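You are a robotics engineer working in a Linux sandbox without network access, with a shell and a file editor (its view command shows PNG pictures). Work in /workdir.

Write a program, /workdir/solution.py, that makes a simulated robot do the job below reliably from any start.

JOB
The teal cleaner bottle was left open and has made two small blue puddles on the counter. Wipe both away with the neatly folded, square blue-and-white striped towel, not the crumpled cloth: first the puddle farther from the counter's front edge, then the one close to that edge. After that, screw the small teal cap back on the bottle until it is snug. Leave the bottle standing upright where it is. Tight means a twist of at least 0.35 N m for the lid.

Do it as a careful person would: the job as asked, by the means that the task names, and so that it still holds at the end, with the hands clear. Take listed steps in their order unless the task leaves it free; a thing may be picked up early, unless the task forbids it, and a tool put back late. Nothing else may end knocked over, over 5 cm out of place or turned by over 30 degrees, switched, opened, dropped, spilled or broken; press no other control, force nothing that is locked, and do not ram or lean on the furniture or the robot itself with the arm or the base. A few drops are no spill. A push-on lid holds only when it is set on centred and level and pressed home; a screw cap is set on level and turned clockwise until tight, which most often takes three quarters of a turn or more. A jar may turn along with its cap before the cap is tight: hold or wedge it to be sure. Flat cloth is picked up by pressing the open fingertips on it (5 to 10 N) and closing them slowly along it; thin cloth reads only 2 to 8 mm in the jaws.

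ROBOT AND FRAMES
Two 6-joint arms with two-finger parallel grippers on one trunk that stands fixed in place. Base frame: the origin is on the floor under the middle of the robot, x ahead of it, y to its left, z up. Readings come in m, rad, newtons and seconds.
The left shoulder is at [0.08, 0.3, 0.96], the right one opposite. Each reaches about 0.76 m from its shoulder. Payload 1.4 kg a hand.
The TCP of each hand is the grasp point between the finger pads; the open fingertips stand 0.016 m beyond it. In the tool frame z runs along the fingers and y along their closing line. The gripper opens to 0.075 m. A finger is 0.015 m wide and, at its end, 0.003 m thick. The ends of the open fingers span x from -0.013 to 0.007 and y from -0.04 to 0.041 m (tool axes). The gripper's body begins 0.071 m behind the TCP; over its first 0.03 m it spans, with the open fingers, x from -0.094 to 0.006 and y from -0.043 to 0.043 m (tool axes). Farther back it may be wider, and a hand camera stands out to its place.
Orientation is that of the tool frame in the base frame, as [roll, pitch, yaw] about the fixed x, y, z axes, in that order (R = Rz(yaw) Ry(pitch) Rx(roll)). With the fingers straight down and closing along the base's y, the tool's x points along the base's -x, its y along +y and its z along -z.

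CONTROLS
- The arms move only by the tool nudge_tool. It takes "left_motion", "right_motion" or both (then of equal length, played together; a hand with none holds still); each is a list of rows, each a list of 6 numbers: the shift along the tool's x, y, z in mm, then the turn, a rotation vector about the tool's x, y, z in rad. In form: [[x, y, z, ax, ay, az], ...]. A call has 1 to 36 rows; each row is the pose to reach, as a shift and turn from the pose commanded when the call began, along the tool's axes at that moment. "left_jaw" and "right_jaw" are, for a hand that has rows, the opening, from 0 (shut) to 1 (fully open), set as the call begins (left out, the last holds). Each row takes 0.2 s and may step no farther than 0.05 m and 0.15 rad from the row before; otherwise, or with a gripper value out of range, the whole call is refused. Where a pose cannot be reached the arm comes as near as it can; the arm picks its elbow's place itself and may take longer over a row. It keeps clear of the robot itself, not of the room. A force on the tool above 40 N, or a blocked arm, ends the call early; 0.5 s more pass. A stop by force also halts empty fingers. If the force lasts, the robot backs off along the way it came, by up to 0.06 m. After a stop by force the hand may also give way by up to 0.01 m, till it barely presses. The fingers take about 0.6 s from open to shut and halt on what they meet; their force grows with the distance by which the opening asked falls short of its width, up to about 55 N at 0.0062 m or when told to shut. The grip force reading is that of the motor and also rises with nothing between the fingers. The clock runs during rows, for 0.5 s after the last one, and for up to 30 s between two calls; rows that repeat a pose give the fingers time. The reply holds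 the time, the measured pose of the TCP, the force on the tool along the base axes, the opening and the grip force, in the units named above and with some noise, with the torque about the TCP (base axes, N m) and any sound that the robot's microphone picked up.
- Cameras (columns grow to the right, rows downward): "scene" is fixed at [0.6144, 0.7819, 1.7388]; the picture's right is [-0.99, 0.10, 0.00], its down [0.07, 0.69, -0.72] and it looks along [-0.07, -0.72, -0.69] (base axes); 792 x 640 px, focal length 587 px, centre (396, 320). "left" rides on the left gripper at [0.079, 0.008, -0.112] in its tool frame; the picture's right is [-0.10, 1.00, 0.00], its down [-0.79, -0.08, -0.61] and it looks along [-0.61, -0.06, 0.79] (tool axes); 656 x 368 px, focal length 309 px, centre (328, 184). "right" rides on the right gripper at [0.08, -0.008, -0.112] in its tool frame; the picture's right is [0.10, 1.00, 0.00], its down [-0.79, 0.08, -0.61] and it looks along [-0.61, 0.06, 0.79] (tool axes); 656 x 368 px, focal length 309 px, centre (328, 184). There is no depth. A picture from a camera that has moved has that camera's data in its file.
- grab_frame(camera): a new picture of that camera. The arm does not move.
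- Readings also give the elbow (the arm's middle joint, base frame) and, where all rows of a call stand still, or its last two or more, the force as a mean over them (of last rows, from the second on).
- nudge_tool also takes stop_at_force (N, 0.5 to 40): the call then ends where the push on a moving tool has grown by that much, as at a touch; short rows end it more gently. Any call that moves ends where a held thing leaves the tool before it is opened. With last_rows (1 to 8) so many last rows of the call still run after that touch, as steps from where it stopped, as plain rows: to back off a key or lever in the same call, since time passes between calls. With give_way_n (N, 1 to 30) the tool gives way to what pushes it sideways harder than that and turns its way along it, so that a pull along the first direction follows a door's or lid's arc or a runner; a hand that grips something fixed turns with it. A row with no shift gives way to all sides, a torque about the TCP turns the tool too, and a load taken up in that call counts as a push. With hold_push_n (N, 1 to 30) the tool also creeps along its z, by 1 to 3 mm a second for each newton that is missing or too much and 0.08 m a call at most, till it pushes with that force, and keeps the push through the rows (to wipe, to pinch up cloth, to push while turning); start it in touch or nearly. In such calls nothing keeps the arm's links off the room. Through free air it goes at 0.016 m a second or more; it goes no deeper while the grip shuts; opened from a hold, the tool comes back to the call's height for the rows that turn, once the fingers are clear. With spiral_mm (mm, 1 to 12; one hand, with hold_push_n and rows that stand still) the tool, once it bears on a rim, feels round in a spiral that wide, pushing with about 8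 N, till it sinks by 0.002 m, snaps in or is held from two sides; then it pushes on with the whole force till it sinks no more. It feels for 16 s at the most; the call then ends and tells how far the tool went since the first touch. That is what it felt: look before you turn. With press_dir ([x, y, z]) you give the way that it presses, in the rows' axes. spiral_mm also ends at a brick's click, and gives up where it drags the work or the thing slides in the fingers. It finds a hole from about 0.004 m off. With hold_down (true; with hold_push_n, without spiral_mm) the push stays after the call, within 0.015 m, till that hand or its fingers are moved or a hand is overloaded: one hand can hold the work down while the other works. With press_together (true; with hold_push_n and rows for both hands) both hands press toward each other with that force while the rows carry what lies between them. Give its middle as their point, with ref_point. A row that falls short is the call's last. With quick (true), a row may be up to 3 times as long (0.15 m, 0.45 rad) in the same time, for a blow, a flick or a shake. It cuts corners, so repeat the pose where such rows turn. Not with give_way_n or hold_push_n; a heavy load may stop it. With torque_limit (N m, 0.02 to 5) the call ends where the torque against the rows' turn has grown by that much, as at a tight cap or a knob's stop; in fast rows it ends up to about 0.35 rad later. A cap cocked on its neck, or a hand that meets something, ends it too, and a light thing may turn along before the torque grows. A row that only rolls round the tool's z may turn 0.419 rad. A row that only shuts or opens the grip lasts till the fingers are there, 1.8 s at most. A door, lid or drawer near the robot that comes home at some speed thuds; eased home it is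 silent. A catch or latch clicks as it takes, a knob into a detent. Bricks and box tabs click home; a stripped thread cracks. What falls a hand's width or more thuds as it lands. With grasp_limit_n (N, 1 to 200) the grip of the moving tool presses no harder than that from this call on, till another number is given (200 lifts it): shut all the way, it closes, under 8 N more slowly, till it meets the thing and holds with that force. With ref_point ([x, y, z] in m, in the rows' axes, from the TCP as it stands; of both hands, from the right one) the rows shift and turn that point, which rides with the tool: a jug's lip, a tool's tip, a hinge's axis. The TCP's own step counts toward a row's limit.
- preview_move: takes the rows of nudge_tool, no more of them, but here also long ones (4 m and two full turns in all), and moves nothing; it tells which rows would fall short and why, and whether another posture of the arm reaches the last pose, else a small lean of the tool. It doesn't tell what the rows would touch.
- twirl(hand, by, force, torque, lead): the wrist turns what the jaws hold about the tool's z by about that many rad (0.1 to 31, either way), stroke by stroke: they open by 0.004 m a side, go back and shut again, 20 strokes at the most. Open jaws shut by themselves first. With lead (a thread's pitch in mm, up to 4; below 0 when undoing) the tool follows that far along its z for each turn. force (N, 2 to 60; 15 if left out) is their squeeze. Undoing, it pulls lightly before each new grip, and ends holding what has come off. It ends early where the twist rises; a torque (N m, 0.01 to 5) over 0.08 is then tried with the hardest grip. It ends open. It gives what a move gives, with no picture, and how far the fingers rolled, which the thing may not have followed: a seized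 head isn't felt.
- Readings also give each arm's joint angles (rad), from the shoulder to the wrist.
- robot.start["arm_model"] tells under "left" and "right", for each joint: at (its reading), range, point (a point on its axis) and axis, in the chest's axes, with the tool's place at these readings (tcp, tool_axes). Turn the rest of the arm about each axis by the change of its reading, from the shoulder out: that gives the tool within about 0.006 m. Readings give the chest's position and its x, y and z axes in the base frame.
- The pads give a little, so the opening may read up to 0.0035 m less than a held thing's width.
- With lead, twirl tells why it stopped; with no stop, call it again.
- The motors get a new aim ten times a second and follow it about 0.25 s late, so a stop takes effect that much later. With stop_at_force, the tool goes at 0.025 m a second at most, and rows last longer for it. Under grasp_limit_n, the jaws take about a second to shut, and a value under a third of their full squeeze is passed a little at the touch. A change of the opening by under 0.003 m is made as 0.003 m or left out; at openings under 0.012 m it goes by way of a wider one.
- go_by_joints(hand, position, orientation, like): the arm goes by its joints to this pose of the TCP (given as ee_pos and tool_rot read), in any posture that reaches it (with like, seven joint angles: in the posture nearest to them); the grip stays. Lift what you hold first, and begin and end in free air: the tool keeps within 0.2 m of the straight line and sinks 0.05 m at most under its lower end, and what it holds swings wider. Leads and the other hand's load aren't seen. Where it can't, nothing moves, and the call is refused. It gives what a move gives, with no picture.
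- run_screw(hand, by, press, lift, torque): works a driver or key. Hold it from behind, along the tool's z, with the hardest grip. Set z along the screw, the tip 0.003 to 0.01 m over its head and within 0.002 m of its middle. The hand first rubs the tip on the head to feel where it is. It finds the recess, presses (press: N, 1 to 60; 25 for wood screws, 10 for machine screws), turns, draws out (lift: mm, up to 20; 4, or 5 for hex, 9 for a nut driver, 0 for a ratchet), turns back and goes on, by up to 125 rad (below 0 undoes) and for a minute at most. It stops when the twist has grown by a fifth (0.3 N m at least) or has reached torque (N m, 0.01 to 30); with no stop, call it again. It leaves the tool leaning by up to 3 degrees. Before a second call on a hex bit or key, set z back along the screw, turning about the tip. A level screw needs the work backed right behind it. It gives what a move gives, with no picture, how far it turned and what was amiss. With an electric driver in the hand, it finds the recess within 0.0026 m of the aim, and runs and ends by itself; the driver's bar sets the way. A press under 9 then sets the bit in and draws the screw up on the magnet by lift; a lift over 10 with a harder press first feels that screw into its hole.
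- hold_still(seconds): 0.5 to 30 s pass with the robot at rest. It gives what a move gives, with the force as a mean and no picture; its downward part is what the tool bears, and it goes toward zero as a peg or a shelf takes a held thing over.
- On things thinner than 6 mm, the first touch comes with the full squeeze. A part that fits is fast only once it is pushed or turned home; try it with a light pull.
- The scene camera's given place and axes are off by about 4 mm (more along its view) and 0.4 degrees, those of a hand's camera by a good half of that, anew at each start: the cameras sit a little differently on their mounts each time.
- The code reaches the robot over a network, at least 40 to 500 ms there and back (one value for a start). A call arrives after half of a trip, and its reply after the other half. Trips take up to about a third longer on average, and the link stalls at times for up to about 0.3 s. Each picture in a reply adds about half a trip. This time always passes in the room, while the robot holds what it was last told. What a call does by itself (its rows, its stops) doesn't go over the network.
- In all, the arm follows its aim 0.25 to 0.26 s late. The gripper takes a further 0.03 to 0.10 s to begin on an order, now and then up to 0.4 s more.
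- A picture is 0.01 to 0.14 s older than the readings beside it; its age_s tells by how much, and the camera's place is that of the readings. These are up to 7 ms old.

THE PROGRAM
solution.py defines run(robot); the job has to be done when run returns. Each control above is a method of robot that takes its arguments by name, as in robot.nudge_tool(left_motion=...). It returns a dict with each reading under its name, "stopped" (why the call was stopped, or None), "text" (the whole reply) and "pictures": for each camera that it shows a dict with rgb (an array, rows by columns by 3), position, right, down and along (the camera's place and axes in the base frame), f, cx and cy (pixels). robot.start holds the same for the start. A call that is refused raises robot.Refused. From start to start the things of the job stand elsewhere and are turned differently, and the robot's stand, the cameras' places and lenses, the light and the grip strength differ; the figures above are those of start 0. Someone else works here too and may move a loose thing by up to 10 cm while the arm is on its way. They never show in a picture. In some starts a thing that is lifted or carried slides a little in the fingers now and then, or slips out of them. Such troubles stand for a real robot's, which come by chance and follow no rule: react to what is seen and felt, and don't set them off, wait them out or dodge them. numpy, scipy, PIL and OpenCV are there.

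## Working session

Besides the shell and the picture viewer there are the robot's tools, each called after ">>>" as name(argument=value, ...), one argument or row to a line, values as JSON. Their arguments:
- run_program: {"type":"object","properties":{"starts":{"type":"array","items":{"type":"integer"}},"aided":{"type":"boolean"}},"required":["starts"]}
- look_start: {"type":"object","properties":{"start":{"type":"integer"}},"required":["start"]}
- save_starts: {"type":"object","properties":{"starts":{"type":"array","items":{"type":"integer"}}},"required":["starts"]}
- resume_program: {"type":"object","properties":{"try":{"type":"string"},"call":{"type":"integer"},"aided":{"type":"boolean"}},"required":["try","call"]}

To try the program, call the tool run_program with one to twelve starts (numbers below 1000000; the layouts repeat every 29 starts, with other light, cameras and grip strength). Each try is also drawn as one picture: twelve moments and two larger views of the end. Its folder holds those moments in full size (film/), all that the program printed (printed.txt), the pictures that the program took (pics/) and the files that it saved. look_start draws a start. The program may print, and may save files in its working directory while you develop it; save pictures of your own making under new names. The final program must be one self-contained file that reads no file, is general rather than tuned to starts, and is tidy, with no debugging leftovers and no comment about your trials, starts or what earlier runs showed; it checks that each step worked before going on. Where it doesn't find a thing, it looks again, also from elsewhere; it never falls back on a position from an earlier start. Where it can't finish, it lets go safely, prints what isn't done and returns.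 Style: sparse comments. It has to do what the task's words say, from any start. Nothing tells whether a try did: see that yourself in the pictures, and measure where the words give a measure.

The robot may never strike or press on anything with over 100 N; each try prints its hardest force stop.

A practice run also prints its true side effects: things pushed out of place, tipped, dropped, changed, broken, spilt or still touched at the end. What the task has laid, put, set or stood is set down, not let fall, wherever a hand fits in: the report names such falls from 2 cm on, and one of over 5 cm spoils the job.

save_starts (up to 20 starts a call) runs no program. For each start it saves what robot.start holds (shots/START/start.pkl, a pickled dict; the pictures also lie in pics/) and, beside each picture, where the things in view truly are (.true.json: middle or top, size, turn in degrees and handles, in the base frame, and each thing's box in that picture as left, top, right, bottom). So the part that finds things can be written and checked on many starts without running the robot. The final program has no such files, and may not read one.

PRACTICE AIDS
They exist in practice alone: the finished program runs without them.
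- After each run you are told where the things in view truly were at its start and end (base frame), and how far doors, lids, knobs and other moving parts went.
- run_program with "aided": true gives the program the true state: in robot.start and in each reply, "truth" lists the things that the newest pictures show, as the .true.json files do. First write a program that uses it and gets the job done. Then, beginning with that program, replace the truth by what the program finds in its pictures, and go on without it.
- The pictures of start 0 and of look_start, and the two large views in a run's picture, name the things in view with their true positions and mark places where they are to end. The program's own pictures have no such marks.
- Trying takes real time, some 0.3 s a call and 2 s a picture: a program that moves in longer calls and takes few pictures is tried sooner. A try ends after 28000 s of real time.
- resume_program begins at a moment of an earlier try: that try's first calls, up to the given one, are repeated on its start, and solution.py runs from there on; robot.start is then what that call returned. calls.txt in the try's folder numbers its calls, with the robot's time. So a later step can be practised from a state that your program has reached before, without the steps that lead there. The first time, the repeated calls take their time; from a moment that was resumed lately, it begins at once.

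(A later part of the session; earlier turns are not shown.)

```bash
cd /workdir/dev; cat p3_hand.py p4_things.py
```

```text
def hand_hull(opening):
    """Points on the fingers, the gripper's body, the wrist and, last, the camera, in tool axes."""
    half = opening / 2
    finger = np.array([(0.007, half + 0.004, 0.016), (-0.013, half + 0.004, 0.016), (0.007, half + 0.012, -0.015),
                       (0.007, half + 0.022, -0.045), (-0.055, half + 0.022, -0.045), (0.007, half + 0.028, -0.071),
                       (-0.094, half + 0.028, -0.071)])
    return np.vstack([finger, finger * [1, -1, 1], [(-0.044, 0, -0.071), (0.006, 0, -0.071)],
                      box([-0.094, -0.048, -0.1], [0.006, 0.048, -0.071]),
                      box([-0.08, -0.035, -0.2], [-0.01, 0.035, -0.14]),
                      box([0.067, -0.02, -0.124], [0.092, 0.02, -0.1])])


class Hand:
    """One arm. Poses are true ones: the readings corrected by joint offsets that its camera measures."""

    JOINTS = [0, 1, 3, 4, 5, 6]
    STIFFNESS = np.array([80.0, 80.0, 80.0, 10.0, 10.0, 10.0])
    OFFSET_SPREAD = rad([0.4, 0.4, 0.4, 2.5, 2.5, 3.0])
    EASY = np.array([0.0, 0.4, 1.5, 0.0, 1.57, 0.0])

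    def __init__(self, link, side):
        self.link, self.side = link, side
        model = link.reading["arm_model"][side]
        chest = np.array(link.reading["chest position"])
        self.q0 = np.array(model["at"])[self.JOINTS]
        self.axes = unit(np.array(model["axis"])[self.JOINTS])
        self.points = np.array(model["point"])[self.JOINTS] + chest
        self.low, self.high = (np.array(model["range"])[self.JOINTS] + [0.04, -0.04]).T
        self.low[2] = 0.3
        self.shoulder = self.points[0, :2]
        self.p0 = np.array(model["tcp"]) + chest
        self.R0 = Rotation.from_matrix(np.array(model["tool_axes"]).T).as_matrix()
        self.offsets = np.zeros(6)
        self.lines = []
        self.sent = self.read_pose()

    def get(self, name):
        return self.link.reading[f"{self.side}_{name}"]

    def angles(self):
        return np.array(self.get("joint angles"))[self.JOINTS]

    def read_pose(self):
        return np.array(self.get("ee_pos")), Rotation.from_euler("xyz", self.get("tool_rot")).as_matrix()

    def bearing(self, p):
        x, y = np.asarray(p)[:2] - self.shoulder
        return np.arctan2(y, x), np.hypot(x, y)

    def rest_pose(self, swing=0.0):
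        return np.r_[self.shoulder, 1.02] + 0.18 * heading(swing), aim(swing, rad(80))

    def chain(self, q):
        R, t, axes, points = np.eye(3), np.zeros(3), [], []
        for axis, point, turn in zip(self.axes, self.points, rot(self.axes * (q - self.q0)[:, None])):
            axes.append(R @ axis)
            points.append(R @ point + t)
            t = t + R @ (point - turn @ point)
            R = R @ turn
        return R @ self.p0 + t, R @ self.R0, np.array(axes), np.array(points)

    def fk(self, q):
        return self.chain(q)[:2]

    def jacobian(self, q):
        p, _, axes, points = self.chain(q)
        return np.vstack([np.cross(axes, p - points).T, axes.T])

    def ik(self, p, R, seed=None, strict=True):
        """Joint readings for a true pose, or None if it is out of reach."""
        q = self.EASY if seed is None else seed
        scale = np.array([1, 1, 1, 0.2, 0.2, 0.2])
        for _ in range(40):
            at, turned, axes, points = self.chain(q + self.offsets)
            miss = np.r_[p - at, rotvec(R @ turned.T)] * scale
            if norm(miss) < 1e-4:
                return q
            J = np.vstack([np.cross(axes, at - points).T, axes.T]) * scale[:, None]
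            step = np.linalg.solve(J.T @ J + 1e-5 * np.eye(6), J.T @ miss)
            barred = (q <= self.low) & (step < 0) | (q >= self.high) & (step > 0)
            if barred.any():
                J = J * ~barred
                step = np.linalg.solve(J.T @ J + 1e-5 * np.eye(6), J.T @ miss)
            if np.abs(step).max() < 1e-4:
                break
            q = np.clip(q + step * min(1, 0.4 / np.abs(step).max()), self.low, self.high)
        return None if strict else q

    def corrected(self, p, R, q):
        (a, A), (b, B) = self.fk(q), self.fk(q + self.offsets)
        return b + B @ A.T @ (p - a), B @ A.T @ R

    def pose(self):
        return self.corrected(*self.read_pose(), self.angles())

    def sent_angles(self):
        q = self.angles()
        for _ in range(4):
            at, turned = self.fk(q)
            J = self.jacobian(q)
            miss = np.r_[self.sent[0] - at, rotvec(self.sent[1] @ turned.T)]
            q = q + np.linalg.solve(J.T @ J + 1e-6 * np.eye(6), J.T @ miss)
        return q

    def cover(self, view):
        """Marks what this arm hides in another camera's picture."""
        p, R, _, points = self.chain(self.angles() + self.offsets)
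        joints = [points[1], points[2], points[3], points[4], p + R @ [-0.044, 0, -0.11]]
        for a, b in zip(joints, joints[1:]):
            view.hide(np.vstack([end + box([-0.04] * 3, [0.04] * 3) for end in (a, b)]), grow=3)
        view.hide(p + hand_hull(self.get("grip_width"))[:-8] @ R.T, grow=5)
        view.hide(p + box([-0.02, -0.02, -0.13], [0.095, 0.02, -0.095]) @ R.T, grow=3)

    def look(self, picture=None, level=False):
        view = View(picture or self.link.picture(self.side))
        p, R = self.read_pose()
        half = self.get("grip_width") / 2
        for s in (-1, 1):
            finger = [(0.007, half + 0.001, 0.016), (0.007, half + 0.004, 0.016), (0.007, half + 0.027, -0.071),
                      (0.0, half + 0.022, -0.045), (-0.08, half + 0.001, -0.06), (-0.08, half + 0.03, -0.07)]
            view.hide(p + np.array(finger) * [1, s, 1] @ R.T)
        view.hide(p + box([-0.09, -0.058, -0.1], [0.007, 0.058, -0.066]) @ R.T)
        if level:
            self.learn_offsets(view)
        view.pos, view.R = self.corrected(view.pos, view.R, self.angles())
        return view

    def learn_offsets(self, view):
        """Fits the joint offsets so that the room's straight edges run along the base axes."""
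        normals, lengths = straight_edges(view)
        q = self.angles()
        if len(lengths) < 6 or any(norm(q - angles) < 0.15 for angles, _, _ in self.lines):
            return
        if not self.lines:
            grid = rad(np.arange(-9, 9.1, 0.75))
            turns = np.stack(np.meshgrid(grid, grid, grid), -1).reshape(-1, 3)
            skew = np.abs(np.einsum("kij,nj->kni", rot(turns), normals)).min(2)
            best = turns[(np.exp(-0.5 * (skew / (0.008 + 0.3 / lengths)) ** 2) @ lengths).argmax()]
            self.offsets[3:] = np.linalg.lstsq(self.jacobian(q)[3:, 3:], best, rcond=0.1)[0]
        self.lines.append((q, normals @ self.fk(q)[1], lengths))
        for gate in (0.03, 0.015, 0.012):
            information, pull = np.diag(self.OFFSET_SPREAD ** -2.0), -self.offsets / self.OFFSET_SPREAD ** 2
            for angles, in_tool, lengths in self.lines:
                _, R, axes, _ = self.chain(angles + self.offsets)
                n = in_tool @ R.T
                along = np.eye(3)[np.abs(n).argmin(1)]
                skew = np.sum(n * along, 1)
                weight = (1 / (0.003 + 1.5 * lengths ** -1.5)) ** 2 * np.exp(-(skew / (gate + 0.2 / lengths)) ** 2)
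                A = np.cross(n, along)
                H, g = A.T @ (A * weight[:, None]), -A.T @ (skew * weight)
                # The arm also flexes a little differently in each posture.
                soften = np.linalg.inv(np.eye(3) + H * rad(0.4) ** 2)
                information = information + axes @ soften @ H @ axes.T
                pull = pull + axes @ soften @ g
            self.offsets = self.offsets + np.linalg.solve(information, pull)

    def send(self, path, jaw=None, **options):
        """Plays joint vectors as rows; stops at the first call that is cut short."""
        poses = [self.fk(q) for q in path]
        for i in range(0, len(poses), 36):
            p, R = self.sent
            part = poses[i:i + 36]
            rows = [np.r_[R.T @ (a - p) * 1000, rotvec(R.T @ A)].tolist() for a, A in part]
            if jaw is not None:
                options[f"{self.side}_jaw"] = float(np.clip(jaw / JAW_SPAN, 0, 1))
            reply = self.link.call("nudge_tool", **{f"{self.side}_motion": rows}, **options)
            self.sent = part[-1]
            if reply["stopped"]:
                self.sent = self.read_pose()
                return reply["stopped"]
        return None

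    def spaced(self, waypoints, step=0.035, turn=0.12):
        """Joint vectors from the commanded ones through the waypoints, close enough to be rows."""
        path, a = [], self.sent_angles()
        for b in waypoints:
            places = [self.fk(a + (b - a) * t) for t in np.linspace(0, 1, 5)]
            longest = max(max(norm(p1 - p0) / step, norm(rotvec(R1 @ R0.T)) / turn)
                          for (p0, R0), (p1, R1) in zip(places, places[1:]))
            n = int(max(4 * longest, abs(b[2] - a[2]) / (3.5 * step))) + 1
            path += [a + (b - a) * (k + 1) / n for k in range(n)]
            a = b
        return path

    def reaches(self, p, R, bend=0.3):
        q = self.ik(p, R)
        return q is not None and q[2] >= bend

    def solve(self, p, R, seed=None):
        """Joint readings for a pose, or for one close to it."""
        q = self.ik(p, R, self.angles() if seed is None else seed)
        q = self.ik(p, R, strict=False) if q is None else q
        if norm(self.fk(q + self.offsets)[0] - p) > 0.025:
            raise Trouble(f"the {self.side} hand cannot reach {np.round(p, 2)}")
        return q

    def swing(self, p, R, step=0.035, **options):
        return self.send(self.spaced([self.solve(p, R)], step), **options)

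    def line(self, start, end):
        (a, A), (b, B) = start, end
        turn = rotvec(B @ A.T)
        n = int(max(norm(b - a) / 0.03, norm(turn) / 0.11)) + 1
        path, q = [], self.angles()
        for t in np.arange(1, n + 1) / n:
            q = self.ik(a + (b - a) * t, rot(turn * t) @ A, q, strict=False)
            path.append(q)
        return path

    def move(self, p, R=None, step=0.035, **options):
        here = self.fk(self.sent_angles() + self.offsets)
        return self.send(self.spaced(self.line(here, (p, here[1] if R is None else R)), step), **options)

    def shift(self, by, rows=4, turn=(0, 0, 0), **options):
        """Moves the command on from where it is, so that the lag of the joints carries over."""
        q = self.sent_angles()
        p, R = self.fk(q + self.offsets)
        end = self.ik(p + by, rot(turn) @ R, q, strict=False)
        return self.send(self.spaced([q + (end - q) * (k + 1) / rows for k in range(rows)]), **options)

    def settle(self, p, R, point=np.zeros(3), flat=0.001, upright=0.003, tries=7):
        """Brings a point of the tool to p against the joints' friction."""
        for _ in range(tries):
            at, turned = self.pose()
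            miss, turn = p - at - turned @ point, rotvec(R @ turned.T)
            if norm(miss[:2]) < flat and abs(miss[2]) < upright and norm(turn) < rad(2):
                return True
            self.shift(miss * [1, 1, 0.7], turn=turn * 0.6 * (norm(turn) > rad(1)))
        return False

    def load(self, q, push, drag=np.zeros(3)):
        """The command that presses down, and drags, with these forces from the joint angles q."""
        return q + (drag - push * UP) @ self.jacobian(q)[:3] / self.STIFFNESS

    def grip(self, opening, force=None):
        options = {} if force is None else {"grasp_limit_n": force}
        self.send([self.sent_angles()] * 5, jaw=opening, **options)
        return self.get("grip_width")

    def anchor(self, p, R):
        """An absolute move, after which the commanded pose is known exactly."""
        p, R = self.fk(self.solve(p, R))
        self.link.call("go_by_joints", hand=self.side, position=p.tolist(),
                       orientation=Rotation.from_matrix(R).as_euler("xyz").tolist())
        self.sent = p, R


class Link:
    def __init__(self, robot):
        self.robot = robot
        self.start = self.reading = robot.start

    def call(self, name, **arguments):
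        try:
            self.reading = getattr(self.robot, name)(**arguments)
        except self.robot.Refused as refusal:
            raise Trouble(f"a move was refused ({refusal})") from None
        return self.reading

    def picture(self, camera):
        return self.robot.grab_frame(camera=camera)["pictures"][camera]




def bottle_mesh():
    z = np.unique(np.r_[BOTTLE_PROFILE[:, 0], np.arange(0.014, NECK_TOP, 0.008)].round(4))
    a, b, n = (np.interp(z, BOTTLE_PROFILE[:, 0], column)[:, None] for column in BOTTLE_PROFILE.T[1:])
    angle = np.linspace(0, 2 * np.pi, 48, endpoint=False)
    r = (np.abs(np.cos(angle)) ** n + np.abs(np.sin(angle)) ** n) ** (-1 / n)
    mesh = np.stack([a * r * np.cos(angle), b * r * np.sin(angle), z[:, None] + 0 * r], -1)
    mesh = np.concatenate([mesh[:1] * [0.95, 0.95, 1], mesh, mesh[-1:] * [0.97, 0.97, 1]])
    return mesh, unit(np.cross(np.roll(mesh, -1, 1) - np.roll(mesh, 1, 1), np.gradient(mesh, axis=0)))


BOTTLE_MESH, BOTTLE_NORMALS = bottle_mesh()


def bottle_shape(view, near, capped=False):
    """The bottle's outline as a function of foot and yaw, for poses near the given one; labels are left out."""
    facing = np.sum(((view.pos - near[:3]) @ rot(UP * near[3]) - BOTTLE_MESH) * BOTTLE_NORMALS, -1)
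    i, j = np.nonzero(facing * np.roll(facing, -1, 1) < 0)
    k, m = np.nonzero(facing[:-1, ::2] * facing[1:, ::2] < 0)
    a, b = (np.r_[i, k], np.r_[j, 2 * m]), (np.r_[i, k + 1], np.r_[(j + 1) % facing.shape[1], 2 * m])
    t = (facing[a] / (facing[a] - facing[b]))[:, None]
    points, normals = (M[a] * (1 - t) + M[b] * t for M in (BOTTLE_MESH, BOTTLE_NORMALS))
    label = (np.abs(points[:, 0]) < 0.04) & (points[:, 2] > 0.012) & (points[:, 2] < 0.115)
    keep = ~label & (points[:, 2] < 0.222)
    top, radius = (SEATED + CAP_H / 2, CAP_R) if capped else (0.0, NECK_R)

    def shape(x):
        R = rot(UP * (x[3] if len(x) > 3 else near[3]))
        at = x[:3] + points[keep] @ R.T
        uv = view.project(at)
        rim = outline(view, x[:3] + (NECK_TOP + top - 0.01) * UP, UP, radius, 0.01, {"top": 0.9})
        return np.vstack([uv, rim[0][::2]]), np.vstack([unit(view.project(at + 1e-4 * normals[keep] @ R.T) - uv), rim[1][::2]])

    return shape


def fit_bottle(view, guess, reach, yaws, capped=False):
    """The bottle's foot and yaw, and the share of its outline that the picture bears out."""
    rough = []
    for yaw in yaws:
        score, foot = search_outline(view, bottle_shape(view, np.r_[guess, yaw], capped), guess, reach)
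        rough.append((score, np.r_[foot, yaw]))
    best = (0.0, None)
    for score, x in sorted(rough, key=lambda item: -item[0])[:5]:
        for _ in range(3):
            x, share = fit_outline(view, bottle_shape(view, x, capped), x, np.array([0.03, 0.03, 0.004, 0.3]),
                                   prior=np.r_[x[:2], COUNTER, x[3]])
        if share > best[0] and abs(x[2] - COUNTER) < 0.028:
            best = (share, x)
    return best[::-1]


def teal_patches(view):
    mask = cv2.morphologyEx((view.teal & (view.hidden == 0)).astype(np.uint8), cv2.MORPH_OPEN, np.ones((3, 3)))
    _, _, stats, centres = cv2.connectedComponentsWithStats(mask)
    return [(stats[k, cv2.CC_STAT_AREA], centres[k]) for k in 1 + np.argsort(-stats[1:, cv2.CC_STAT_AREA])]


def within_reach(p):
    return 0.25 < p[0] < 0.85 and abs(p[1]) < 0.6


def find_bottle(view):
    for area, centre in teal_patches(view)[:3]:
        middle = view.on_level(centre, COUNTER + 0.14)
        if within_reach(middle) and area * (norm(middle - view.pos) / view.f) ** 2 > 0.0025:
            pose, share = fit_bottle(view, middle - 0.14 * UP, 0.07, rad(np.arange(0, 180, 15)))
            if share > 0.35:
                return pose
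    return None


def hide_bottle(view, pose):
    mesh = (pose[:3] + BOTTLE_MESH @ rot(UP * pose[3]).T)
    for rings in (mesh[:-7], mesh[-8:]):
        view.hide(rings.reshape(-1, 3), grow=3)


def teal_rise(view, top):
    """How far the teal reaches over the bare neck's top, in a picture taken from the side."""
    toward = unit((view.pos - top) * [1, 1, 0])
    rises, across = np.arange(-0.03, 0.06, 0.001), np.linspace(-0.03, 0.03, 21)
    points = (np.r_[top[:2], COUNTER + NECK_TOP] + CAP_R * toward
              + rises[:, None, None] * UP + across[:, None] * np.cross(UP, toward))
    teal = view.sample(view.tint, view.project(points)) > 0.5
    return rises[0] + 0.001 * np.sum(teal.sum(1) >= 5)


def find_cap(view):
    """The cap on the counter, or else a teal patch that may be a piece of it."""
    piece = None
    for area, centre in teal_patches(view)[:8]:
        guess = view.on_level(centre, COUNTER + CAP_H / 2)
        if within_reach(guess) and 1e-4 < area * (norm(guess - view.pos) / view.f) ** 2 < 3e-3:
            place = locate(view, cap_shape(view, STANDING_CAP), guess, 0.025)
            if place is not None:
                return view.on_level(view.project(place), guess[2])
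            piece = guess if piece is None else piece
    return piece


class Plan:
    """The counter from above at one height, with its colour taken as white."""

    CELL = 0.002
    X, Y = np.arange(0.2, 0.9, CELL), np.arange(-0.55, 0.65, CELL)

    def __init__(self, view, z=COUNTER):
        self.view = view
        self.points = np.stack(np.meshgrid(self.X, self.Y, [z], indexing="ij"), -1)[:, :, 0]
        uv = view.project(self.points).astype(np.float32)
        image = cv2.GaussianBlur(cv2.remap(view.img, uv, None, cv2.INTER_LINEAR), (0, 0), 0.8)
        self.seen = view.inside(uv) & (cv2.remap(view.hidden, uv, None, cv2.INTER_NEAREST) == 0)
        pixels = image[self.seen & (self.points[..., 0] > 0.5)]
        if len(pixels) < 500:
            pixels = image.reshape(-1, 3)
        low, high = np.percentile(pixels.min(1), [40, 80])
        image /= np.median(pixels[(pixels.min(1) >= low) & (pixels.min(1) <= high)], 0) + 1
        self.r, self.g, self.b = image.transpose(2, 0, 1)
        self.blue = (self.b - self.r) / (self.b + self.r + 0.05)
        navy = (self.blue > 0.22) & (self.g < 0.78 * self.b) & (self.b > 0.25) & self.seen
        self.cloth = cv2.morphologyEx(navy.astype(np.uint8), cv2.MORPH_CLOSE, disc(5))

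    def edge(self):
        """The x of the counter's front edge."""
        pale = cv2.GaussianBlur(np.minimum(self.b, 1) + 2 * np.minimum(self.blue, 0), (0, 0), 1.0)
        seen = self.seen[6:] & self.seen[:-6]
        step = np.clip(pale[6:] - pale[:-6], -0.2, 0.2) * seen
        x = self.X[3:-3]
        score = step.sum(1) / np.maximum(seen.sum(1), 100) * (x < 0.62)
        if score.max() < 0.06:
            return None
        deepest = x[score > max(0.05, 0.45 * score.max())].max()
        peak = (x > deepest - 0.02) * np.maximum(score, 0) ** 4
        found = peak @ x / peak.sum() - 0.008  # the rounded rim is shaded
        # From the front, it is the lower rim of the slab that stands out.
        return found + max(found - self.view.pos[0], 0) * SLAB / (self.view.pos[2] - COUNTER)

    def towel(self, edge):
        """The middle of the striped square and the heading of its stripes."""
        seen = (self.seen & (self.points[..., 0] > edge)).astype(np.float32)
        evidence = seen * (2.0 * self.cloth - 1).astype(np.float32)
        u, v = np.mgrid[-75:76, -75:76] * self.CELL
        yaws, scores = rad(np.arange(0, 90, 3)), []
        for yaw in yaws:
            reach = np.maximum(np.abs(u * np.cos(yaw) + v * np.sin(yaw)), np.abs(v * np.cos(yaw) - u * np.sin(yaw)))
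            inner = (reach < TOWEL_SIDE / 2).astype(np.float32)
            kernel = inner - ((reach > TOWEL_SIDE / 2 + 0.006) & (reach < TOWEL_SIDE / 2 + 0.03))
            match, total, shown = (cv2.filter2D(layer, -1, k, borderType=cv2.BORDER_CONSTANT)
                                   for layer, k in ((evidence, kernel), (seen, np.abs(kernel)), (seen, inner)))
            scores.append(match / (total + 1000) * (shown > 0.45 * inner.sum()))
        score, best_yaw = np.max(scores, 0), yaws[np.argmax(scores, 0)]
        gx, gy = np.gradient(self.blue)
        while score.max() > 0.55:
            peak = np.unravel_index(score.argmax(), score.shape)
            distance = norm(self.points - self.points[peak], axis=-1)
            stripes = (gy - 1j * gx)[(distance < 0.065) & (cv2.erode(seen, disc(3)) > 0)] ** 2
            # A crumpled cloth has stripes too, but not straight ones.
            if abs(stripes.sum()) > 0.92 * np.abs(stripes).sum():
                along = np.angle(stripes.sum()) / 2
                return self.points[peak][:2], along + wrap(best_yaw[peak] - along, np.pi / 2)
            score[distance < 0.1] = 0
        return None

    def wet(self):
        pale_blue = (self.blue > 0.09) & (self.g > 0.74 * self.b) & (self.g < 0.97 * self.b) & (self.b > 0.45)
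        teal = ((self.g > 0.9 * self.b) & (self.r < 0.62 * self.g)).astype(np.uint8)
        mask = pale_blue & self.seen & (cv2.dilate(self.cloth | teal, disc(7)) == 0)
        return cv2.morphologyEx(mask.astype(np.uint8), cv2.MORPH_OPEN, disc(1))

    def puddles(self, edge):
        """The middles of the blue patches on the counter's front part, the largest first."""
        mask = cv2.morphologyEx(self.wet(), cv2.MORPH_CLOSE, disc(4))
        mask[(self.X < edge + 0.005) | (self.X > edge + 0.33)] = 0
        _, labels, stats, _ = cv2.connectedComponentsWithStats(mask)
        areas = stats[:, cv2.CC_STAT_AREA] * self.CELL ** 2
        bare = (np.abs(self.blue) < 0.08) & (self.b > 0.45)
        found = []
        for k in np.argsort(-areas):
            if k and 6e-4 < areas[k] < 6e-3:
                patch = (labels == k).astype(np.uint8)
                around = (cv2.dilate(patch, disc(10)) > cv2.dilate(patch, disc(3))) & self.seen
                if bare[around].sum() > 0.8 * around.sum():
                    found.append(self.points[patch > 0].mean(0)[:2])
        return found
```

```bash
cd /workdir/dev; cat p5_job.py p7_run.py dbg.py t15.py
```

```text
class Room:
    """Both arms, what is known of the counter, and safe ways and views over it."""

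    def __init__(self, robot):
        self.link = Link(robot)
        self.left, self.right = Hand(self.link, "left"), Hand(self.link, "right")
        self.edge = None
        self.bottle = None

    def gaps(self, p, R, opening):
        """How far a hand is from the counter and from the bottle."""
        hull = p + hand_hull(opening) @ R.T
        counter = np.maximum((self.edge or 0.28) - hull[:, 0], hull[:, 2] - COUNTER).min()
        if self.bottle is None:
            return np.array([counter, 1.0])
        skin = BOTTLE_MESH[::2, ::3].reshape(-1, 3) * [1, 1, 1.07]
        skin = self.bottle[:3] + skin @ rot(UP * self.bottle[3]).T
        faces = [ConvexHull(part).equations for part in (hull[:24], hull[24:])]
        return np.array([counter, min((skin @ f[:, :3].T + f[:, 3]).max(1).min() for f in faces)])

    def clear(self, hand, path):
        poses = [hand.fk(q + hand.offsets) for q in path]
        places = np.array([p for p, _ in poses])
        gaps = np.array([self.gaps(p, R, hand.get("grip_width")) for p, R in poses])
        wanted = np.minimum(*(gaps[k] - 0.003 + 0.2 * norm(places - places[k], axis=1)[:, None] for k in (0, -1)))
        return np.all(gaps >= np.minimum(wanted, 0.035))

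    def travel(self, hand, p, R, step=0.035):
        def detours(q):
            at, turned = hand.fk(q + hand.offsets)
            for back, up in ((0, 0), (0, 0.05), (0.08, 0.03), (0.16, 0.05), (0, 0.15), (0.12, 0.15), (0.05, 0.3)):
                via = hand.ik(at + up * UP - back * heading(yaw_of(turned)), turned, q)
                if via is not None:
                    yield back + up, via

        start, goal = hand.sent_angles(), hand.solve(p, R)
        ways = [(a + b, [first, second]) for a, first in detours(start) for b, second in detours(goal)]
        ways += [(a + b + 1, [first, hand.solve(*hand.rest_pose()), second])
                 for a, first in detours(start) for b, second in detours(goal)]
        for _, vias in sorted(ways, key=lambda way: way[0]):
            path = hand.spaced(vias + [goal], step)
            if self.clear(hand, [start] + path):
                if hand.send(path):
                    raise Trouble(f"the {hand.side} arm was stopped on its way")
                return
        raise Trouble(f"the {hand.side} arm has no clear way")

    def rest(self, hand, swing=0.0):
        self.travel(hand, *hand.rest_pose(swing))

    def scene(self):
        view = View(self.link.picture("scene"))
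        view.arms = [self.left, self.right]
        return view

    def overlook(self, hand, target):
        """A picture from the hand, raised in front of the counter."""
        yaw, distance = hand.bearing(target)
        room = ((self.edge or 0.28) - 0.07 - hand.shoulder[0]) / np.cos(yaw)
        radius = max(0.18, min(distance - 0.2, room, 0.4))
        self.travel(hand, np.r_[hand.shoulder, 1.10] + radius * heading(yaw), aim(yaw, rad(62)))
        return hand.look(level=True)

    def lookouts(self, hands):
        """Views of the counter from one place after another; only the given hands are moved for them."""
        yield self.scene()
        for swing in (0.9, -0.7):
            for hand in hands:
                self.rest(hand, swing * np.sign(hand.shoulder[1]))
            yield self.scene()
        for y in (0.0, 0.25):
            for hand in hands:
                yield self.overlook(hand, [0.6, y * np.sign(hand.shoulder[1])])
                self.rest(hand)

    def find(self, name, finder, hands=None):
        for view in self.lookouts(hands or (self.left, self.right)):
            found = finder(view)
            if found is not None:
                return found
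        raise Trouble(f"{name} was not found")

    def plan(self, view, z=COUNTER):
        for hand in view.arms:
            hand.cover(view)
        if self.bottle is not None:
            hide_bottle(view, self.bottle)
        return Plan(view, z)

    def survey(self):
        for hand in (self.left, self.right):
            hand.look(self.link.start["pictures"][hand.side], level=True)
        for hand in (self.left, self.right):
            p, R = hand.pose()
            hand.anchor(p - [0.05, 0, 0], R)
            hand.swing(*hand.rest_pose())
        self.edge = self.find("the counter's edge", lambda view: self.plan(view).edge())
        self.bottle = self.find("the bottle", find_bottle)


class Wiping:
    """The left fingertips press on the towel and slide it over each puddle."""

    PRESS = 6.5

    def __init__(self, room):
        self.room, self.hand = room, room.left
        self.home = self.towel = self.puddles = None
        self.wiped = 0

    def towel_in(self, view):
        return self.room.plan(view, COUNTER + TOWEL_H / 2).towel(self.room.edge)

    def find_puddles(self):
        """Both puddles, the one farther from the edge first."""
        seen = []

        def both(view):
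            for puddle in self.room.plan(view).puddles(self.room.edge)[:2]:
                if all(norm(puddle - other) > 0.06 for other in seen):
                    seen.append(puddle)
            return sorted(seen[:2], key=lambda puddle: -puddle[0]) if len(seen) > 1 else None

        return self.room.find("one of the puddles", both)

    def look(self):
        """Raises the hand clear and finds the towel again; gives the hand's picture."""
        if self.towel is None:
            self.towel = self.room.find("the towel", self.towel_in)
        view = self.room.overlook(self.hand, self.towel[0] - [0.02, 0.07])
        self.towel = self.room.find("the towel", self.towel_in, [self.hand])
        say('towel', self.towel, np.degrees(self.hand.offsets))
        return view

    def wet_area(self, puddle, view):
        for view in itertools.chain([view], self.room.lookouts([self.hand])):
            plan = self.room.plan(view)
            near = (norm(plan.points[..., :2] - puddle, axis=-1) < 0.065) & (plan.points[..., 0] > self.room.edge)
            if plan.seen[near].mean() > 0.85:
                return plan.wet()[near].sum() * plan.CELL ** 2
        raise Trouble("the place of a puddle cannot be seen")

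    def poses(self, route, turn):
        """Poses along the route, as central on the towel as the arm reaches; the pads only bite when steep."""
        legs = [np.linspace(a, b, int(norm(b - a) / 0.012) + 1, endpoint=False) for a, b in zip(route, route[1:])]
        middles = np.vstack(legs + route[-1:])
        middles = np.c_[middles, np.full(len(middles), COUNTER + TOWEL_H)]
        yaws = self.hand.bearing(middles.mean(0))[0] + turn * np.linspace(-0.5, 0.5, len(middles))
        for back, pitch in ((0, 56), (0, 52), (0.01, 50), (0.02, 49), (0.03, 49), (0.04, 48), (0.05, 48), (0.06, 47)):
            poses = [(m - back * heading(yaw) - aim(yaw, rad(pitch)) @ FINGERTIP, aim(yaw, rad(pitch)))
                     for m, yaw in zip(middles, yaws)]
            p, R = max(poses, key=lambda pose: self.hand.bearing(pose[0])[1])
            if self.hand.reaches(p, R, bend=0.4):
                break
        say('hold', back, pitch)
        return poses

    @staticmethod
    def above(p, R):
        return p + 0.035 * UP - 0.025 * heading(yaw_of(R)), R

    def route(self, puddle, home):
        middle = self.towel[0]
        if puddle is None:
            return [middle, home]
        x = np.clip(puddle[0] + 0.02, self.room.edge + 0.085, home[0] - 0.025)
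        onward = np.sign(puddle[1] - middle[1])
        strokes = puddle[1] + onward * np.array([0.01, -0.06, 0.01])
        return [middle] + [np.array([x, y]) for y in (middle[1], *strokes, home[1])] + [home]

    def slide(self, puddle=None):
        """Takes the towel to and fro over the puddle, if one is given, and back to its place."""
        hand, (middle, yaw) = self.hand, self.towel
        home, home_yaw = self.home or self.towel
        poses = self.poses(self.route(puddle, home), np.clip(wrap(home_yaw - yaw, np.pi), -0.5, 0.5))
        p, R = poses[0]
        self.room.travel(hand, *self.above(p, R))
        now = self.towel_in(self.room.scene())
        say('at hover', now)
        if now is not None and 0.03 < norm(now[0] - middle) < 0.16:
            self.towel = now
            return
        self.home = home, home_yaw
        hand.move(p + 0.005 * UP, R, step=0.012)
        q = hand.solve(p, R)
        hand.send(hand.spaced([hand.load(q, push) for push in np.r_[0:self.PRESS:5j, self.PRESS]]))
        top = hand.pose()[0][2]
        sink = np.clip(top - p[2], -0.015, 0.015) * UP
        say('pressed', (hand.pose()[0] - p) * 1e3, np.degrees(rotvec(hand.pose()[1] @ R.T)))
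        for i in range(1, len(poses), 6):
            path = []
            for (before, _), (p, R) in zip(poses[i - 1:], poses[i:i + 6]):
                q = hand.ik(p + sink, R, q, strict=False)
                path.append(hand.load(q, self.PRESS, 0.25 * self.PRESS * unit(p - before + 1e-6 * UP)))
            stopped = hand.send(hand.spaced(path, step=0.016))
            if stopped or hand.pose()[0][2] < top - 0.009:
                q = hand.angles()
                break
        hand.send(hand.spaced([hand.load(q, push) for push in np.r_[self.PRESS:0:4j]]))
        hand.move(*self.above(*hand.pose()), step=0.015)
        self.towel = self.home

    def wipe(self, puddle):
        for _ in range(5):
            self.slide(puddle)
            area = self.wet_area(puddle, self.look())
            say('wet', area * 1e4)
            if area < 4e-5:
                return
        raise Trouble("a puddle still shows")

    def in_place(self):
        return self.home is None or (norm(self.towel[0] - self.home[0]) < 0.02
                                     and abs(wrap(self.towel[1] - self.home[1], np.pi)) < rad(12))

    def put_back(self):
        for _ in range(4):
            if self.in_place():
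                return
            self.slide()
            self.look()
        raise Trouble("the towel would not go back to its place")

    def finish(self):
        self.puddles = self.puddles or self.find_puddles()
        say('puddles', self.puddles)
        self.look()
        for puddle in self.puddles[self.wiped:]:
            self.wipe(puddle)
            self.wiped += 1
        self.put_back()

    def back_off(self):
        self.room.rest(self.hand)


def persist(step, recover, tries=4):
    """Does the step, recovering and trying again after trouble; tells whether it got done."""
    for attempt in range(tries):
        try:
            if attempt:
                recover()
            step()
            return True
        except Trouble as trouble:
            print(f"Trouble: {trouble}.")
    return False


def run(robot):
    room = Room(robot)
    wiping, capping = Wiping(room), Capping(room)
    if persist(room.survey, lambda: None, tries=2):
        if not SKIP_WIPE: persist(wiping.finish, wiping.back_off)
        persist(wiping.back_off, lambda: None, tries=2)
        persist(capping.finish, capping.recover, tries=5)
        persist(capping.let_go, lambda: None, tries=2)
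    room.scene(); say('end')
    undone = [what for what, done in (
        ("wiping the far puddle", wiping.wiped > 0), ("wiping the near puddle", wiping.wiped > 1),
        ("putting the towel back", wiping.in_place()), ("screwing the cap tight", capping.tight),
        ("putting the bottle back", capping.in_place())) if not done]
    print(f"Not done: {', '.join(undone)}." if undone else "Both puddles are wiped and the cap is tight.")


# ---- development wrapper ----
import pickle, traceback, time
np.set_printoptions(precision=4, suppress=True, linewidth=200)
LOG = []
SAY = open('say.txt', 'w')
_print = print
def print(*a):
    _print(*a, file=SAY, flush=True)
    if not str(a[0]).startswith(('<', '  <')): _print(f'[{len(LOG)-1}]', *a)
class Spy:
    def __init__(s, robot):
        s._r = robot; s.start = robot.start; s.Refused = robot.Refused; LOG.append(robot.start)
    def __getattr__(s, name):
        def f(**k):
            o = getattr(s._r, name)(**k); o2 = dict(o); o2['call'] = (name, k); LOG.append(o2)
            if o.get('stopped'): print(f'  <{len(LOG)-1}> STOP', o['stopped'])
            for l in o['text'].split('\n'):
                if l and not l.startswith(('left_', 'right_', 'time', 'chest', 'taken', 'stopped', 'stops so', 'truth')) and 'joints allow' not in l: print(f'  <{len(LOG)-1}> TEXT', l[:200])
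            return o
        return f
def TR(name):
    for o in LOG[::-1]:
        for x in o.get('truth', []):
            if x['name'] == name: return x
def say(*a):
    s = ''
    if 'truth' in LOG[-1]:
        b, c = TR('cleaner bottle'), TR('lid')
        w = TR('folded tea towel')
        s = f"| W {w['centre'][:2]} {w['yaw']} | B {b['centre']} {b['yaw']} {b['tilt']} C {c['centre']} {c['yaw']} {c['tilt']}"
    print(f'<{len(LOG)-1}>', *a, s)
_run = run
def run(robot):
    try: _run(Spy(robot))
    finally:
        for o in LOG:
            for p in o.get('pictures', {}).values():
                if o is not LOG[0]: p['png'] = cv2.imencode('.png', p.pop('rgb'))[1]
        pickle.dump(LOG, open('log.pkl', 'wb'))
from rp import *
from kin import truth,start
import sys
rows=[]
for s in range(100):
    d=start(s);T=truth(s) if 'folded tea towel' in truth(s) else truth(s%29)
    w=np.array(T['folded tea towel']['centre'][:2]);edge=w[0]-0.223
    link=FL(d);v=View(d['pictures']['scene'])
    for side in('left','right'): Hand(link,side).cover(v)
    b=find_bottle(v)
    if b is not None: hide_bottle(v,b)
    P=Plan(v);e=P.edge()
    true=[w+[-0.02,-0.165],w+[-0.15,-0.065]]
    pud=P.puddles(edge)
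    tag=[min(range(2),key=lambda k:norm(p-true[k])) if min(norm(p-t) for t in true)<0.035 else str(p.round(2)) for p in pud]
    near=[norm(P.points[...,:2]-t,axis=-1)<0.05 for t in true]
    vis=[round(float(P.seen[norm(P.points[...,:2]-t,axis=-1)<0.025].mean()),1) for t in true]
    zone=(P.points[...,0]>edge+.01)&(P.points[...,0]<edge+.3)&(P.points[...,1]<w[1]+.05)&(P.points[...,1]>w[1]-.3)
    stray=(P.wet()>0)&zone&~near[0]&~near[1]
    core=[(P.blue>0.12)&(norm(P.points[...,:2]-p,axis=-1)<0.012) for p,t in zip(pud,tag) if t in(0,1)]
    col=[np.round([np.median(c[m]) for c in(P.r,P.g,P.b,P.blue)],2) for m in core if m.any()]
    rows+=col
    bt=T['cleaner bottle'];be=None if b is None else np.r_[(b[:2]-bt['centre'][:2])*1e3,np.degrees(wrap(b[3]-rad(bt['yaw']),np.pi))].round()
    tw=Plan(v,COUNTER+TOWEL_H/2).towel(edge);te=None if tw is None else ((tw[0]-w)*1e3).round()
    cap=find_cap(v);ce=None if cap is None else ((cap[:2]-truth(s%29)['lid']['centre'][:2])*1e3).round()
    bad=any(t not in(0,1) for t in tag) or any(vis[k]>0.7 and k not in tag for k in(0,1)) or stray.sum()>8 or e is None or abs(e-edge)>0.025 or be is None or np.abs(be[:2]).max()>25 or abs(be[2])>8 or (te is not None and np.abs(te).max()>25) or (ce is not None and np.abs(ce).max()>30)
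    if bad: print(s,tag,'vis',vis,'stray',stray.sum(),'edge',None if e is None else round((e-edge)*1e3),'bottle',be,'towel',te,'cap',ce,'sat',int((v.rgb.min(2)>245).sum()))
print(np.percentile(np.array(rows),[0,2,50,98,100],axis=0))
```

```bash
cd /workdir/dev; sed -n 1,290p p6_cap.py
```

```text
class Capping:
    """The right hand, nearly level, sets the cap on and turns it about the upright; the left holds the bottle."""

    STEEP, FLAT, DIP = rad(11), rad(5), rad(7)
    GRIPPED = np.array([-0.003, 0.0, -0.004])  # the cap's middle in a fresh grip, in tool axes
    TOOL_UP = np.array([-1.0, 0.0, 0.0])  # of a level hand

    def __init__(self, room):
        self.room, self.hand, self.holder = room, room.right, room.left
        self.fresh_grip(self.FLAT)
        self.spot = self.top = self.home = None
        self.yaw = self.dip = self.engaged = 0.0
        self.on = self.tight = self.holding = False

    def fresh_grip(self, pitch):
        self.held, self.slant = self.GRIPPED, rot([0.0, pitch, 0.0])

    @staticmethod
    def has_cap(hand):
        return 0.034 < hand.get("grip_width") < 0.044

    def cap_in(self, view):
        bottle = find_bottle(view)
        if bottle is not None:
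            self.room.bottle = bottle
        hide_bottle(view, self.room.bottle)
        return find_cap(view)

    def grasp_pose(self, cap, yaw, pitch):
        R = aim(yaw, pitch)
        p = cap - R @ self.GRIPPED
        return np.r_[p[:2], max(p[2], COUNTER - 0.001 - (R @ FINGERTIP)[2])], R

    def grasps(self, cap, hands, pitches, yaws):
        """Reachable grasps, the one with most room beside the bottle and under the camera first."""
        found = []
        for hand, pitch, yaw, opening in itertools.product(hands, pitches, yaws, (0.066, 0.053)):
            p, R = self.grasp_pose(cap, yaw, pitch)
            camera = p + hand_hull(opening)[-8:] @ R.T
            under = np.maximum(self.room.edge - camera[:, 0], camera[:, 2] - COUNTER).min()
            beside = min(self.room.gaps(p + up * UP, R, opening)[1] for up in (0, 0.06))
            if under > -0.002 and beside > 0.001 and hand.reaches(p, R) and hand.reaches(p + 0.03 * UP, R):
                score = min(beside, 0.015) + 0.6 * min(under, 0.018) + 0.1 * opening - 0.003 * abs(yaw)
                found.append((score, hand, yaw, pitch, opening))
        return [grasp[1:] for grasp in sorted(found, key=lambda grasp: -grasp[0])]

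    def level_pitch(self):
        """The steepest of the level grasps from which the arm still dips the cap over the neck."""
        radial = self.hand.bearing(self.room.bottle)[0]
        over = self.room.bottle[:3] + (NECK_TOP + 0.04) * UP + 0.025 * heading(radial)
        return next((pitch for pitch in np.linspace(self.STEEP, self.FLAT, 4)
                     if self.hand.reaches(over, aim(radial, pitch + self.DIP), bend=0.5)), self.FLAT)

    def grasp_for(self, cap, level):
        grasps = self.grasps(cap, [self.hand], [self.level_pitch()], rad(np.arange(-30, 31, 6))) if level else []
        grasps = grasps or self.grasps(cap, [self.hand, self.holder], rad([55, 46, 39]), rad(np.arange(-70, 71, 10)))
        if not grasps:
            raise Trouble("the cap cannot be reached")
        return grasps[0]

    def view_of(self, cap, hand, yaw, pitch, back, up, gap):
        p, R = cap - back * heading(yaw) + up * UP, aim(yaw, pitch)
        while hand.bearing(p)[1] > 0.4 and not hand.reaches(p, R, bend=0.6):
            p = p - 0.01 * heading(hand.bearing(p)[0])
        while self.room.gaps(p, R, hand.get("grip_width"))[1] < gap:
            p = p + 0.005 * unit((cap - self.room.bottle[:3]) * [1, 1, 0])
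        self.room.travel(hand, p, R)
        return hand.look(level=True)

    def inspect(self, cap, hand):
        """Measures the cap, the bottle and the counter's edge in one picture."""
        room = self.room
        view = self.view_of(cap, hand, 0.4 * hand.bearing(cap)[0], rad(62), 0.14, 0.1, 0.04)
        bottle, share = fit_bottle(view, room.bottle[:3], 0.03, [room.bottle[3]])
        if share > 0.1 and abs(bottle[2] - COUNTER) < 0.011 and norm(bottle[:2] - room.bottle[:2]) < 0.035:
            room.bottle[:2] = bottle[:2]
        edge = Plan(view).edge()
        say('inspect', bottle, share, edge, room.edge)
        if edge is not None and abs(edge - room.edge) < 0.035:
            room.edge = edge
        place = locate(view, cap_shape(view, STANDING_CAP), cap, 0.035)
        say('close look', place, None if place is None else view.on_level(view.project(place), cap[2]))
        return None if place is None else view.on_level(view.project(place), cap[2])

    def take(self, cap, level):
        """Tries to pick the cap off the counter; gives the hand and its pitch, or None if the cap is not there."""
        hand = self.hand if cap[1] < 0.15 else self.holder
        hand.grip(0.066)
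        cap = self.inspect(cap, hand)
        if cap is None:
            return None
        chosen, yaw, pitch, opening = self.grasp_for(cap, level)
        say('grasp', chosen.side, np.degrees([yaw, pitch]), opening)
        if chosen is not hand:
            self.room.rest(hand)
            hand = chosen
        hand.grip(opening)
        view = self.view_of(cap, hand, yaw, max(pitch, rad(40)), 0.05, 0.06, 0.008)
        place = locate(view, cap_shape(view, STANDING_CAP), cap, 0.025)
        say('close look', place)
        if place is None:
            return None
        cap = np.r_[place[:2], (place[2] + 2 * cap[2]) / 3]
        p, R = self.spot = self.grasp_pose(cap - 0.003 * heading(yaw), yaw, pitch)
        hand.move(p + 0.04 * UP, R, step=0.02)
        hand.settle(p + 0.035 * UP, R, flat=0.002, upright=0.01, tries=2)
        hand.move(p + 0.004 * UP, R, step=0.01)
        hand.settle(p, R, flat=0.0015, upright=0.0025, tries=5)
        say('at cap', (hand.pose()[0] - p) * 1e3)
        if hand.pose()[0][2] < p[2] + 0.008:
            hand.grip(0.0, 25)
        say('gripped', hand.get('grip_width'))
        if not self.has_cap(hand):
            hand.grip(opening)
        hand.move(p + 0.05 * UP - 0.005 * heading(yaw), R, step=0.012)
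        return hand, pitch

    def lay_down(self, hand, p, R):
        self.room.travel(hand, p + 0.04 * UP, R, step=0.025)
        hand.move(p + 0.004 * UP, R, step=0.01)
        hand.settle(p - 0.002 * UP, R, flat=0.004, upright=0.003, tries=3)
        hand.grip(0.055)
        hand.move(p + 0.06 * UP, R, step=0.015)

    def bring_forward(self, hand, pitch):
        """Sets the cap down by the edge, where the camera under a level hand hangs clear of the counter."""
        sites = [np.array([self.room.edge + 0.065, y, COUNTER + CAP_H / 2]) for y in np.arange(-0.4, 0.06, 0.02)]
        sites = [site for site in sites if norm(site[:2] - self.room.bottle[:2]) > 0.15
                 and hand.reaches(site, aim(hand.bearing(site)[0], pitch), bend=0.6)]
        if not sites:
            raise Trouble("there is no room for the cap by the edge")
        site = min(sites, key=lambda site: norm(site - hand.pose()[0]))
        self.lay_down(hand, *self.grasp_pose(site, hand.bearing(site)[0], pitch))

    def fetch(self):
        misses = 0
        for _ in range(6):
            for hand in (self.holder, self.hand):
                self.room.rest(hand)
            for view in self.room.lookouts((self.holder, self.hand)):
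                cap = self.cap_in(view)
                say('cap', cap, self.room.bottle)
                taken = cap is not None and self.take(cap, level=misses % 3 < 2)
                if taken:
                    break
            else:
                raise Trouble("the cap was not found")
            hand, pitch = taken
            if not self.has_cap(hand):
                misses += 1
            elif pitch <= self.STEEP:
                self.fresh_grip(pitch)
                return
            else:
                self.bring_forward(hand, pitch)
                misses = 0
        raise Trouble("the cap could not be picked up")

    def pose(self, centre, yaw):
        R = aim(yaw, self.dip) @ self.slant
        return centre - R @ self.held, R

    def centre(self):
        p, R = self.hand.pose()
        return p + R @ self.held

    def settle(self, centre, yaw, **options):
        return self.hand.settle(centre, self.pose(centre, yaw)[1], self.held, **options)

    def headings(self, top, rise=0.012):
        """The headings, from low to high, from which the hand can work the cap."""
        yaws = self.hand.bearing(top)[0] + rad(np.arange(-44, 45, 4))
        return [yaw for yaw in yaws if self.hand.reaches(*self.pose(top + rise * UP, yaw), bend=0.5)]

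    def sweep(self, top):
        yaws = self.headings(top)
        if len(yaws) < 3:
            raise Trouble("the bottle's top is out of reach")
        return yaws[0], yaws[-1]

    def sight(self, neck, reach, level=False):
        """Measures the cap in the fingers and the neck's top in one picture, so that their errors cancel."""
        if not self.has_cap(self.hand):
            raise Trouble("the cap slipped out of the fingers")
        view = self.hand.look(level=level)
        neck = locate(view, neck_shape(view), neck, reach)
        if neck is None:
            raise Trouble("the bottle's neck was not where it had been")
        view.hidden[:] = 0
        p, R = self.hand.pose()
        shape = cap_shape(view, HELD_CAP)
        axis = R @ self.slant.T @ self.TOOL_UP
        fit = np.r_[search_outline(view, shape, self.centre(), 0.015)[1], axis[:2] / axis[2]]
        for _ in range(2):
            fit, share = fit_outline(view, shape, fit, np.array([0.02, 0.02, 0.02, 0.15, 0.15]), hollow=mouth_shape(view))
        if share > 0.55:
            self.held = R.T @ (fit[:3] - p)
            self.slant = rot(np.cross(R.T @ unit(UP + np.r_[fit[3:], 0]), self.TOOL_UP))
        say('sight', neck, 'held', self.held * 1e3, np.degrees(rotvec(self.slant)).round(1), np.degrees(fit[3:]).round(1), round(share, 2), (fit[:3] - neck) * 1e3)
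        return neck

    def hook(self, neck, ahead):
        """Lets the cap's dipped far edge down behind the neck and draws it back until the near edge drops too."""
        forward = heading(self.yaw)
        self.settle(neck + ahead * forward + 0.035 * UP, self.yaw, flat=0.001, upright=0.003, tries=5)
        before = 1.0
        for _ in range(18):
            centre = self.centre()
            height = centre[2] - neck[2]
            p, R = self.hand.fk(self.hand.sent_angles() + self.hand.offsets)  # dbg
            say('  hook', (centre - neck) @ rot(UP * self.yaw) * 1e3, round((centre - p - R @ self.held)[2] * 1e3))
            if height < 0.019:
                return True
            resting = height < 0.0255 or height < 0.029 and before - height < 0.0007
            ahead, before = ahead - 0.0013 * resting, height
            if ahead < -0.007 or not self.has_cap(self.hand):
                break
            aside = np.clip((neck + ahead * forward - centre)[:2], -0.003, 0.003)
            self.hand.shift(np.r_[aside, -0.0015 if resting else -0.0035], rows=3)
        return False

    def press_home(self, neck):
        """Levels the cap and presses it down; tells whether it sits on the thread."""
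        self.top, self.dip = np.r_[(self.centre() + neck)[:2] / 2, neck[2] + SEATED], 0.0
        self.twist(self.yaw, push=2.0)
        say('seated', (self.centre() - self.top) * 1e3)
        return self.has_cap(self.hand) and abs(self.centre()[2] - self.top[2]) < 0.007

    def dip_over(self, neck):
        """Chooses the dip, and a heading that leaves room for a long first turn."""
        self.yaw = self.hand.bearing(neck)[0]
        for self.dip in np.linspace(self.DIP, self.DIP / 2, 4):
            yaws = self.headings(neck + 0.005 * heading(self.yaw), rise=0.038)
            if yaws:
                self.yaw = max(self.yaw, yaws[-1] - rad(4) * (len(yaws) < 20))
                return

    def seat(self):
        neck = self.room.bottle[:3] + NECK_TOP * UP
        radial, self.dip = self.hand.bearing(neck)[0], 0.0
        self.room.travel(self.hand, *self.pose(neck + 0.04 * UP - 0.11 * heading(radial), radial), step=0.03)
        self.room.bottle = self.bottle_pose()
        neck = self.sight(self.room.bottle[:3] + NECK_TOP * UP, 0.04, level=True)
        self.hand.move(*self.pose(neck + 0.052 * UP - 0.07 * heading(radial), radial), step=0.025)
        self.hand.move(*self.pose(neck + 0.05 * UP, radial), step=0.025)
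        for ahead in (0.004, 0.006, 0.004, 0.008):
            self.dip_over(neck)
            say('dip', np.degrees([self.dip, self.yaw - radial]))
            self.hand.move(*self.pose(neck + 0.046 * UP, self.yaw), step=0.02)
            for _ in range(3):
                self.settle(neck + 0.003 * heading(self.yaw) + 0.039 * UP, self.yaw, flat=0.002, upright=0.004, tries=4)
                before, neck = neck, self.sight(neck, 0.02)
                if norm(neck - before) < 0.004:
                    break
            if self.hook(neck, ahead) and self.press_home(neck):
                self.on, self.engaged = True, 0.0
                self.room.bottle[:2] = self.top[:2]
                if self.home is None:
                    self.home = self.room.bottle.copy()
                return
            self.lift_off(neck)
        raise Trouble("the cap would not go over the neck")

    def lift_off(self, neck):
        for _ in range(5):
            if self.centre()[2] < neck[2] + 0.036:
                self.hand.shift(0.016 * UP)

    def bottle_pose(self, turn=0.0, spread=0.3):
        """The bottle's foot and yaw; of the two yaws that look alike, the one nearer to what is expected."""
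        expected = self.room.bottle[3] + turn
        best = (None, 0.0)
        for source in (self.room.scene, lambda: self.room.overlook(self.holder, self.room.bottle)):
            view = source()
            fit = fit_bottle(view, self.room.bottle[:3], 0.035, expected + np.arange(-spread, spread + 0.01, 0.3), self.on)
            if fit[1] < 0.4 and not self.has_cap(self.hand) * self.on:
                fit = find_bottle(view), 0.4
            say('bottle', fit[0], None if fit[0] is None else np.degrees(fit[0][3]), fit[1])
            if fit[0] is not None and fit[1] > best[1]:
                best = fit
            if best[1] > 0.45:
                break
        if best[1] < 0.3:
            raise Trouble("the bottle was lost from view")
        foot = self.centre() if self.on and self.has_cap(self.hand) else best[0]
        return np.r_[foot[:2], COUNTER, expected + wrap(best[0][3] - expected, np.pi)]

    def twist(self, yaw, push=0.0):
        """Swings the hand about the bottle's axis to this heading."""
        path, q = [], None
```

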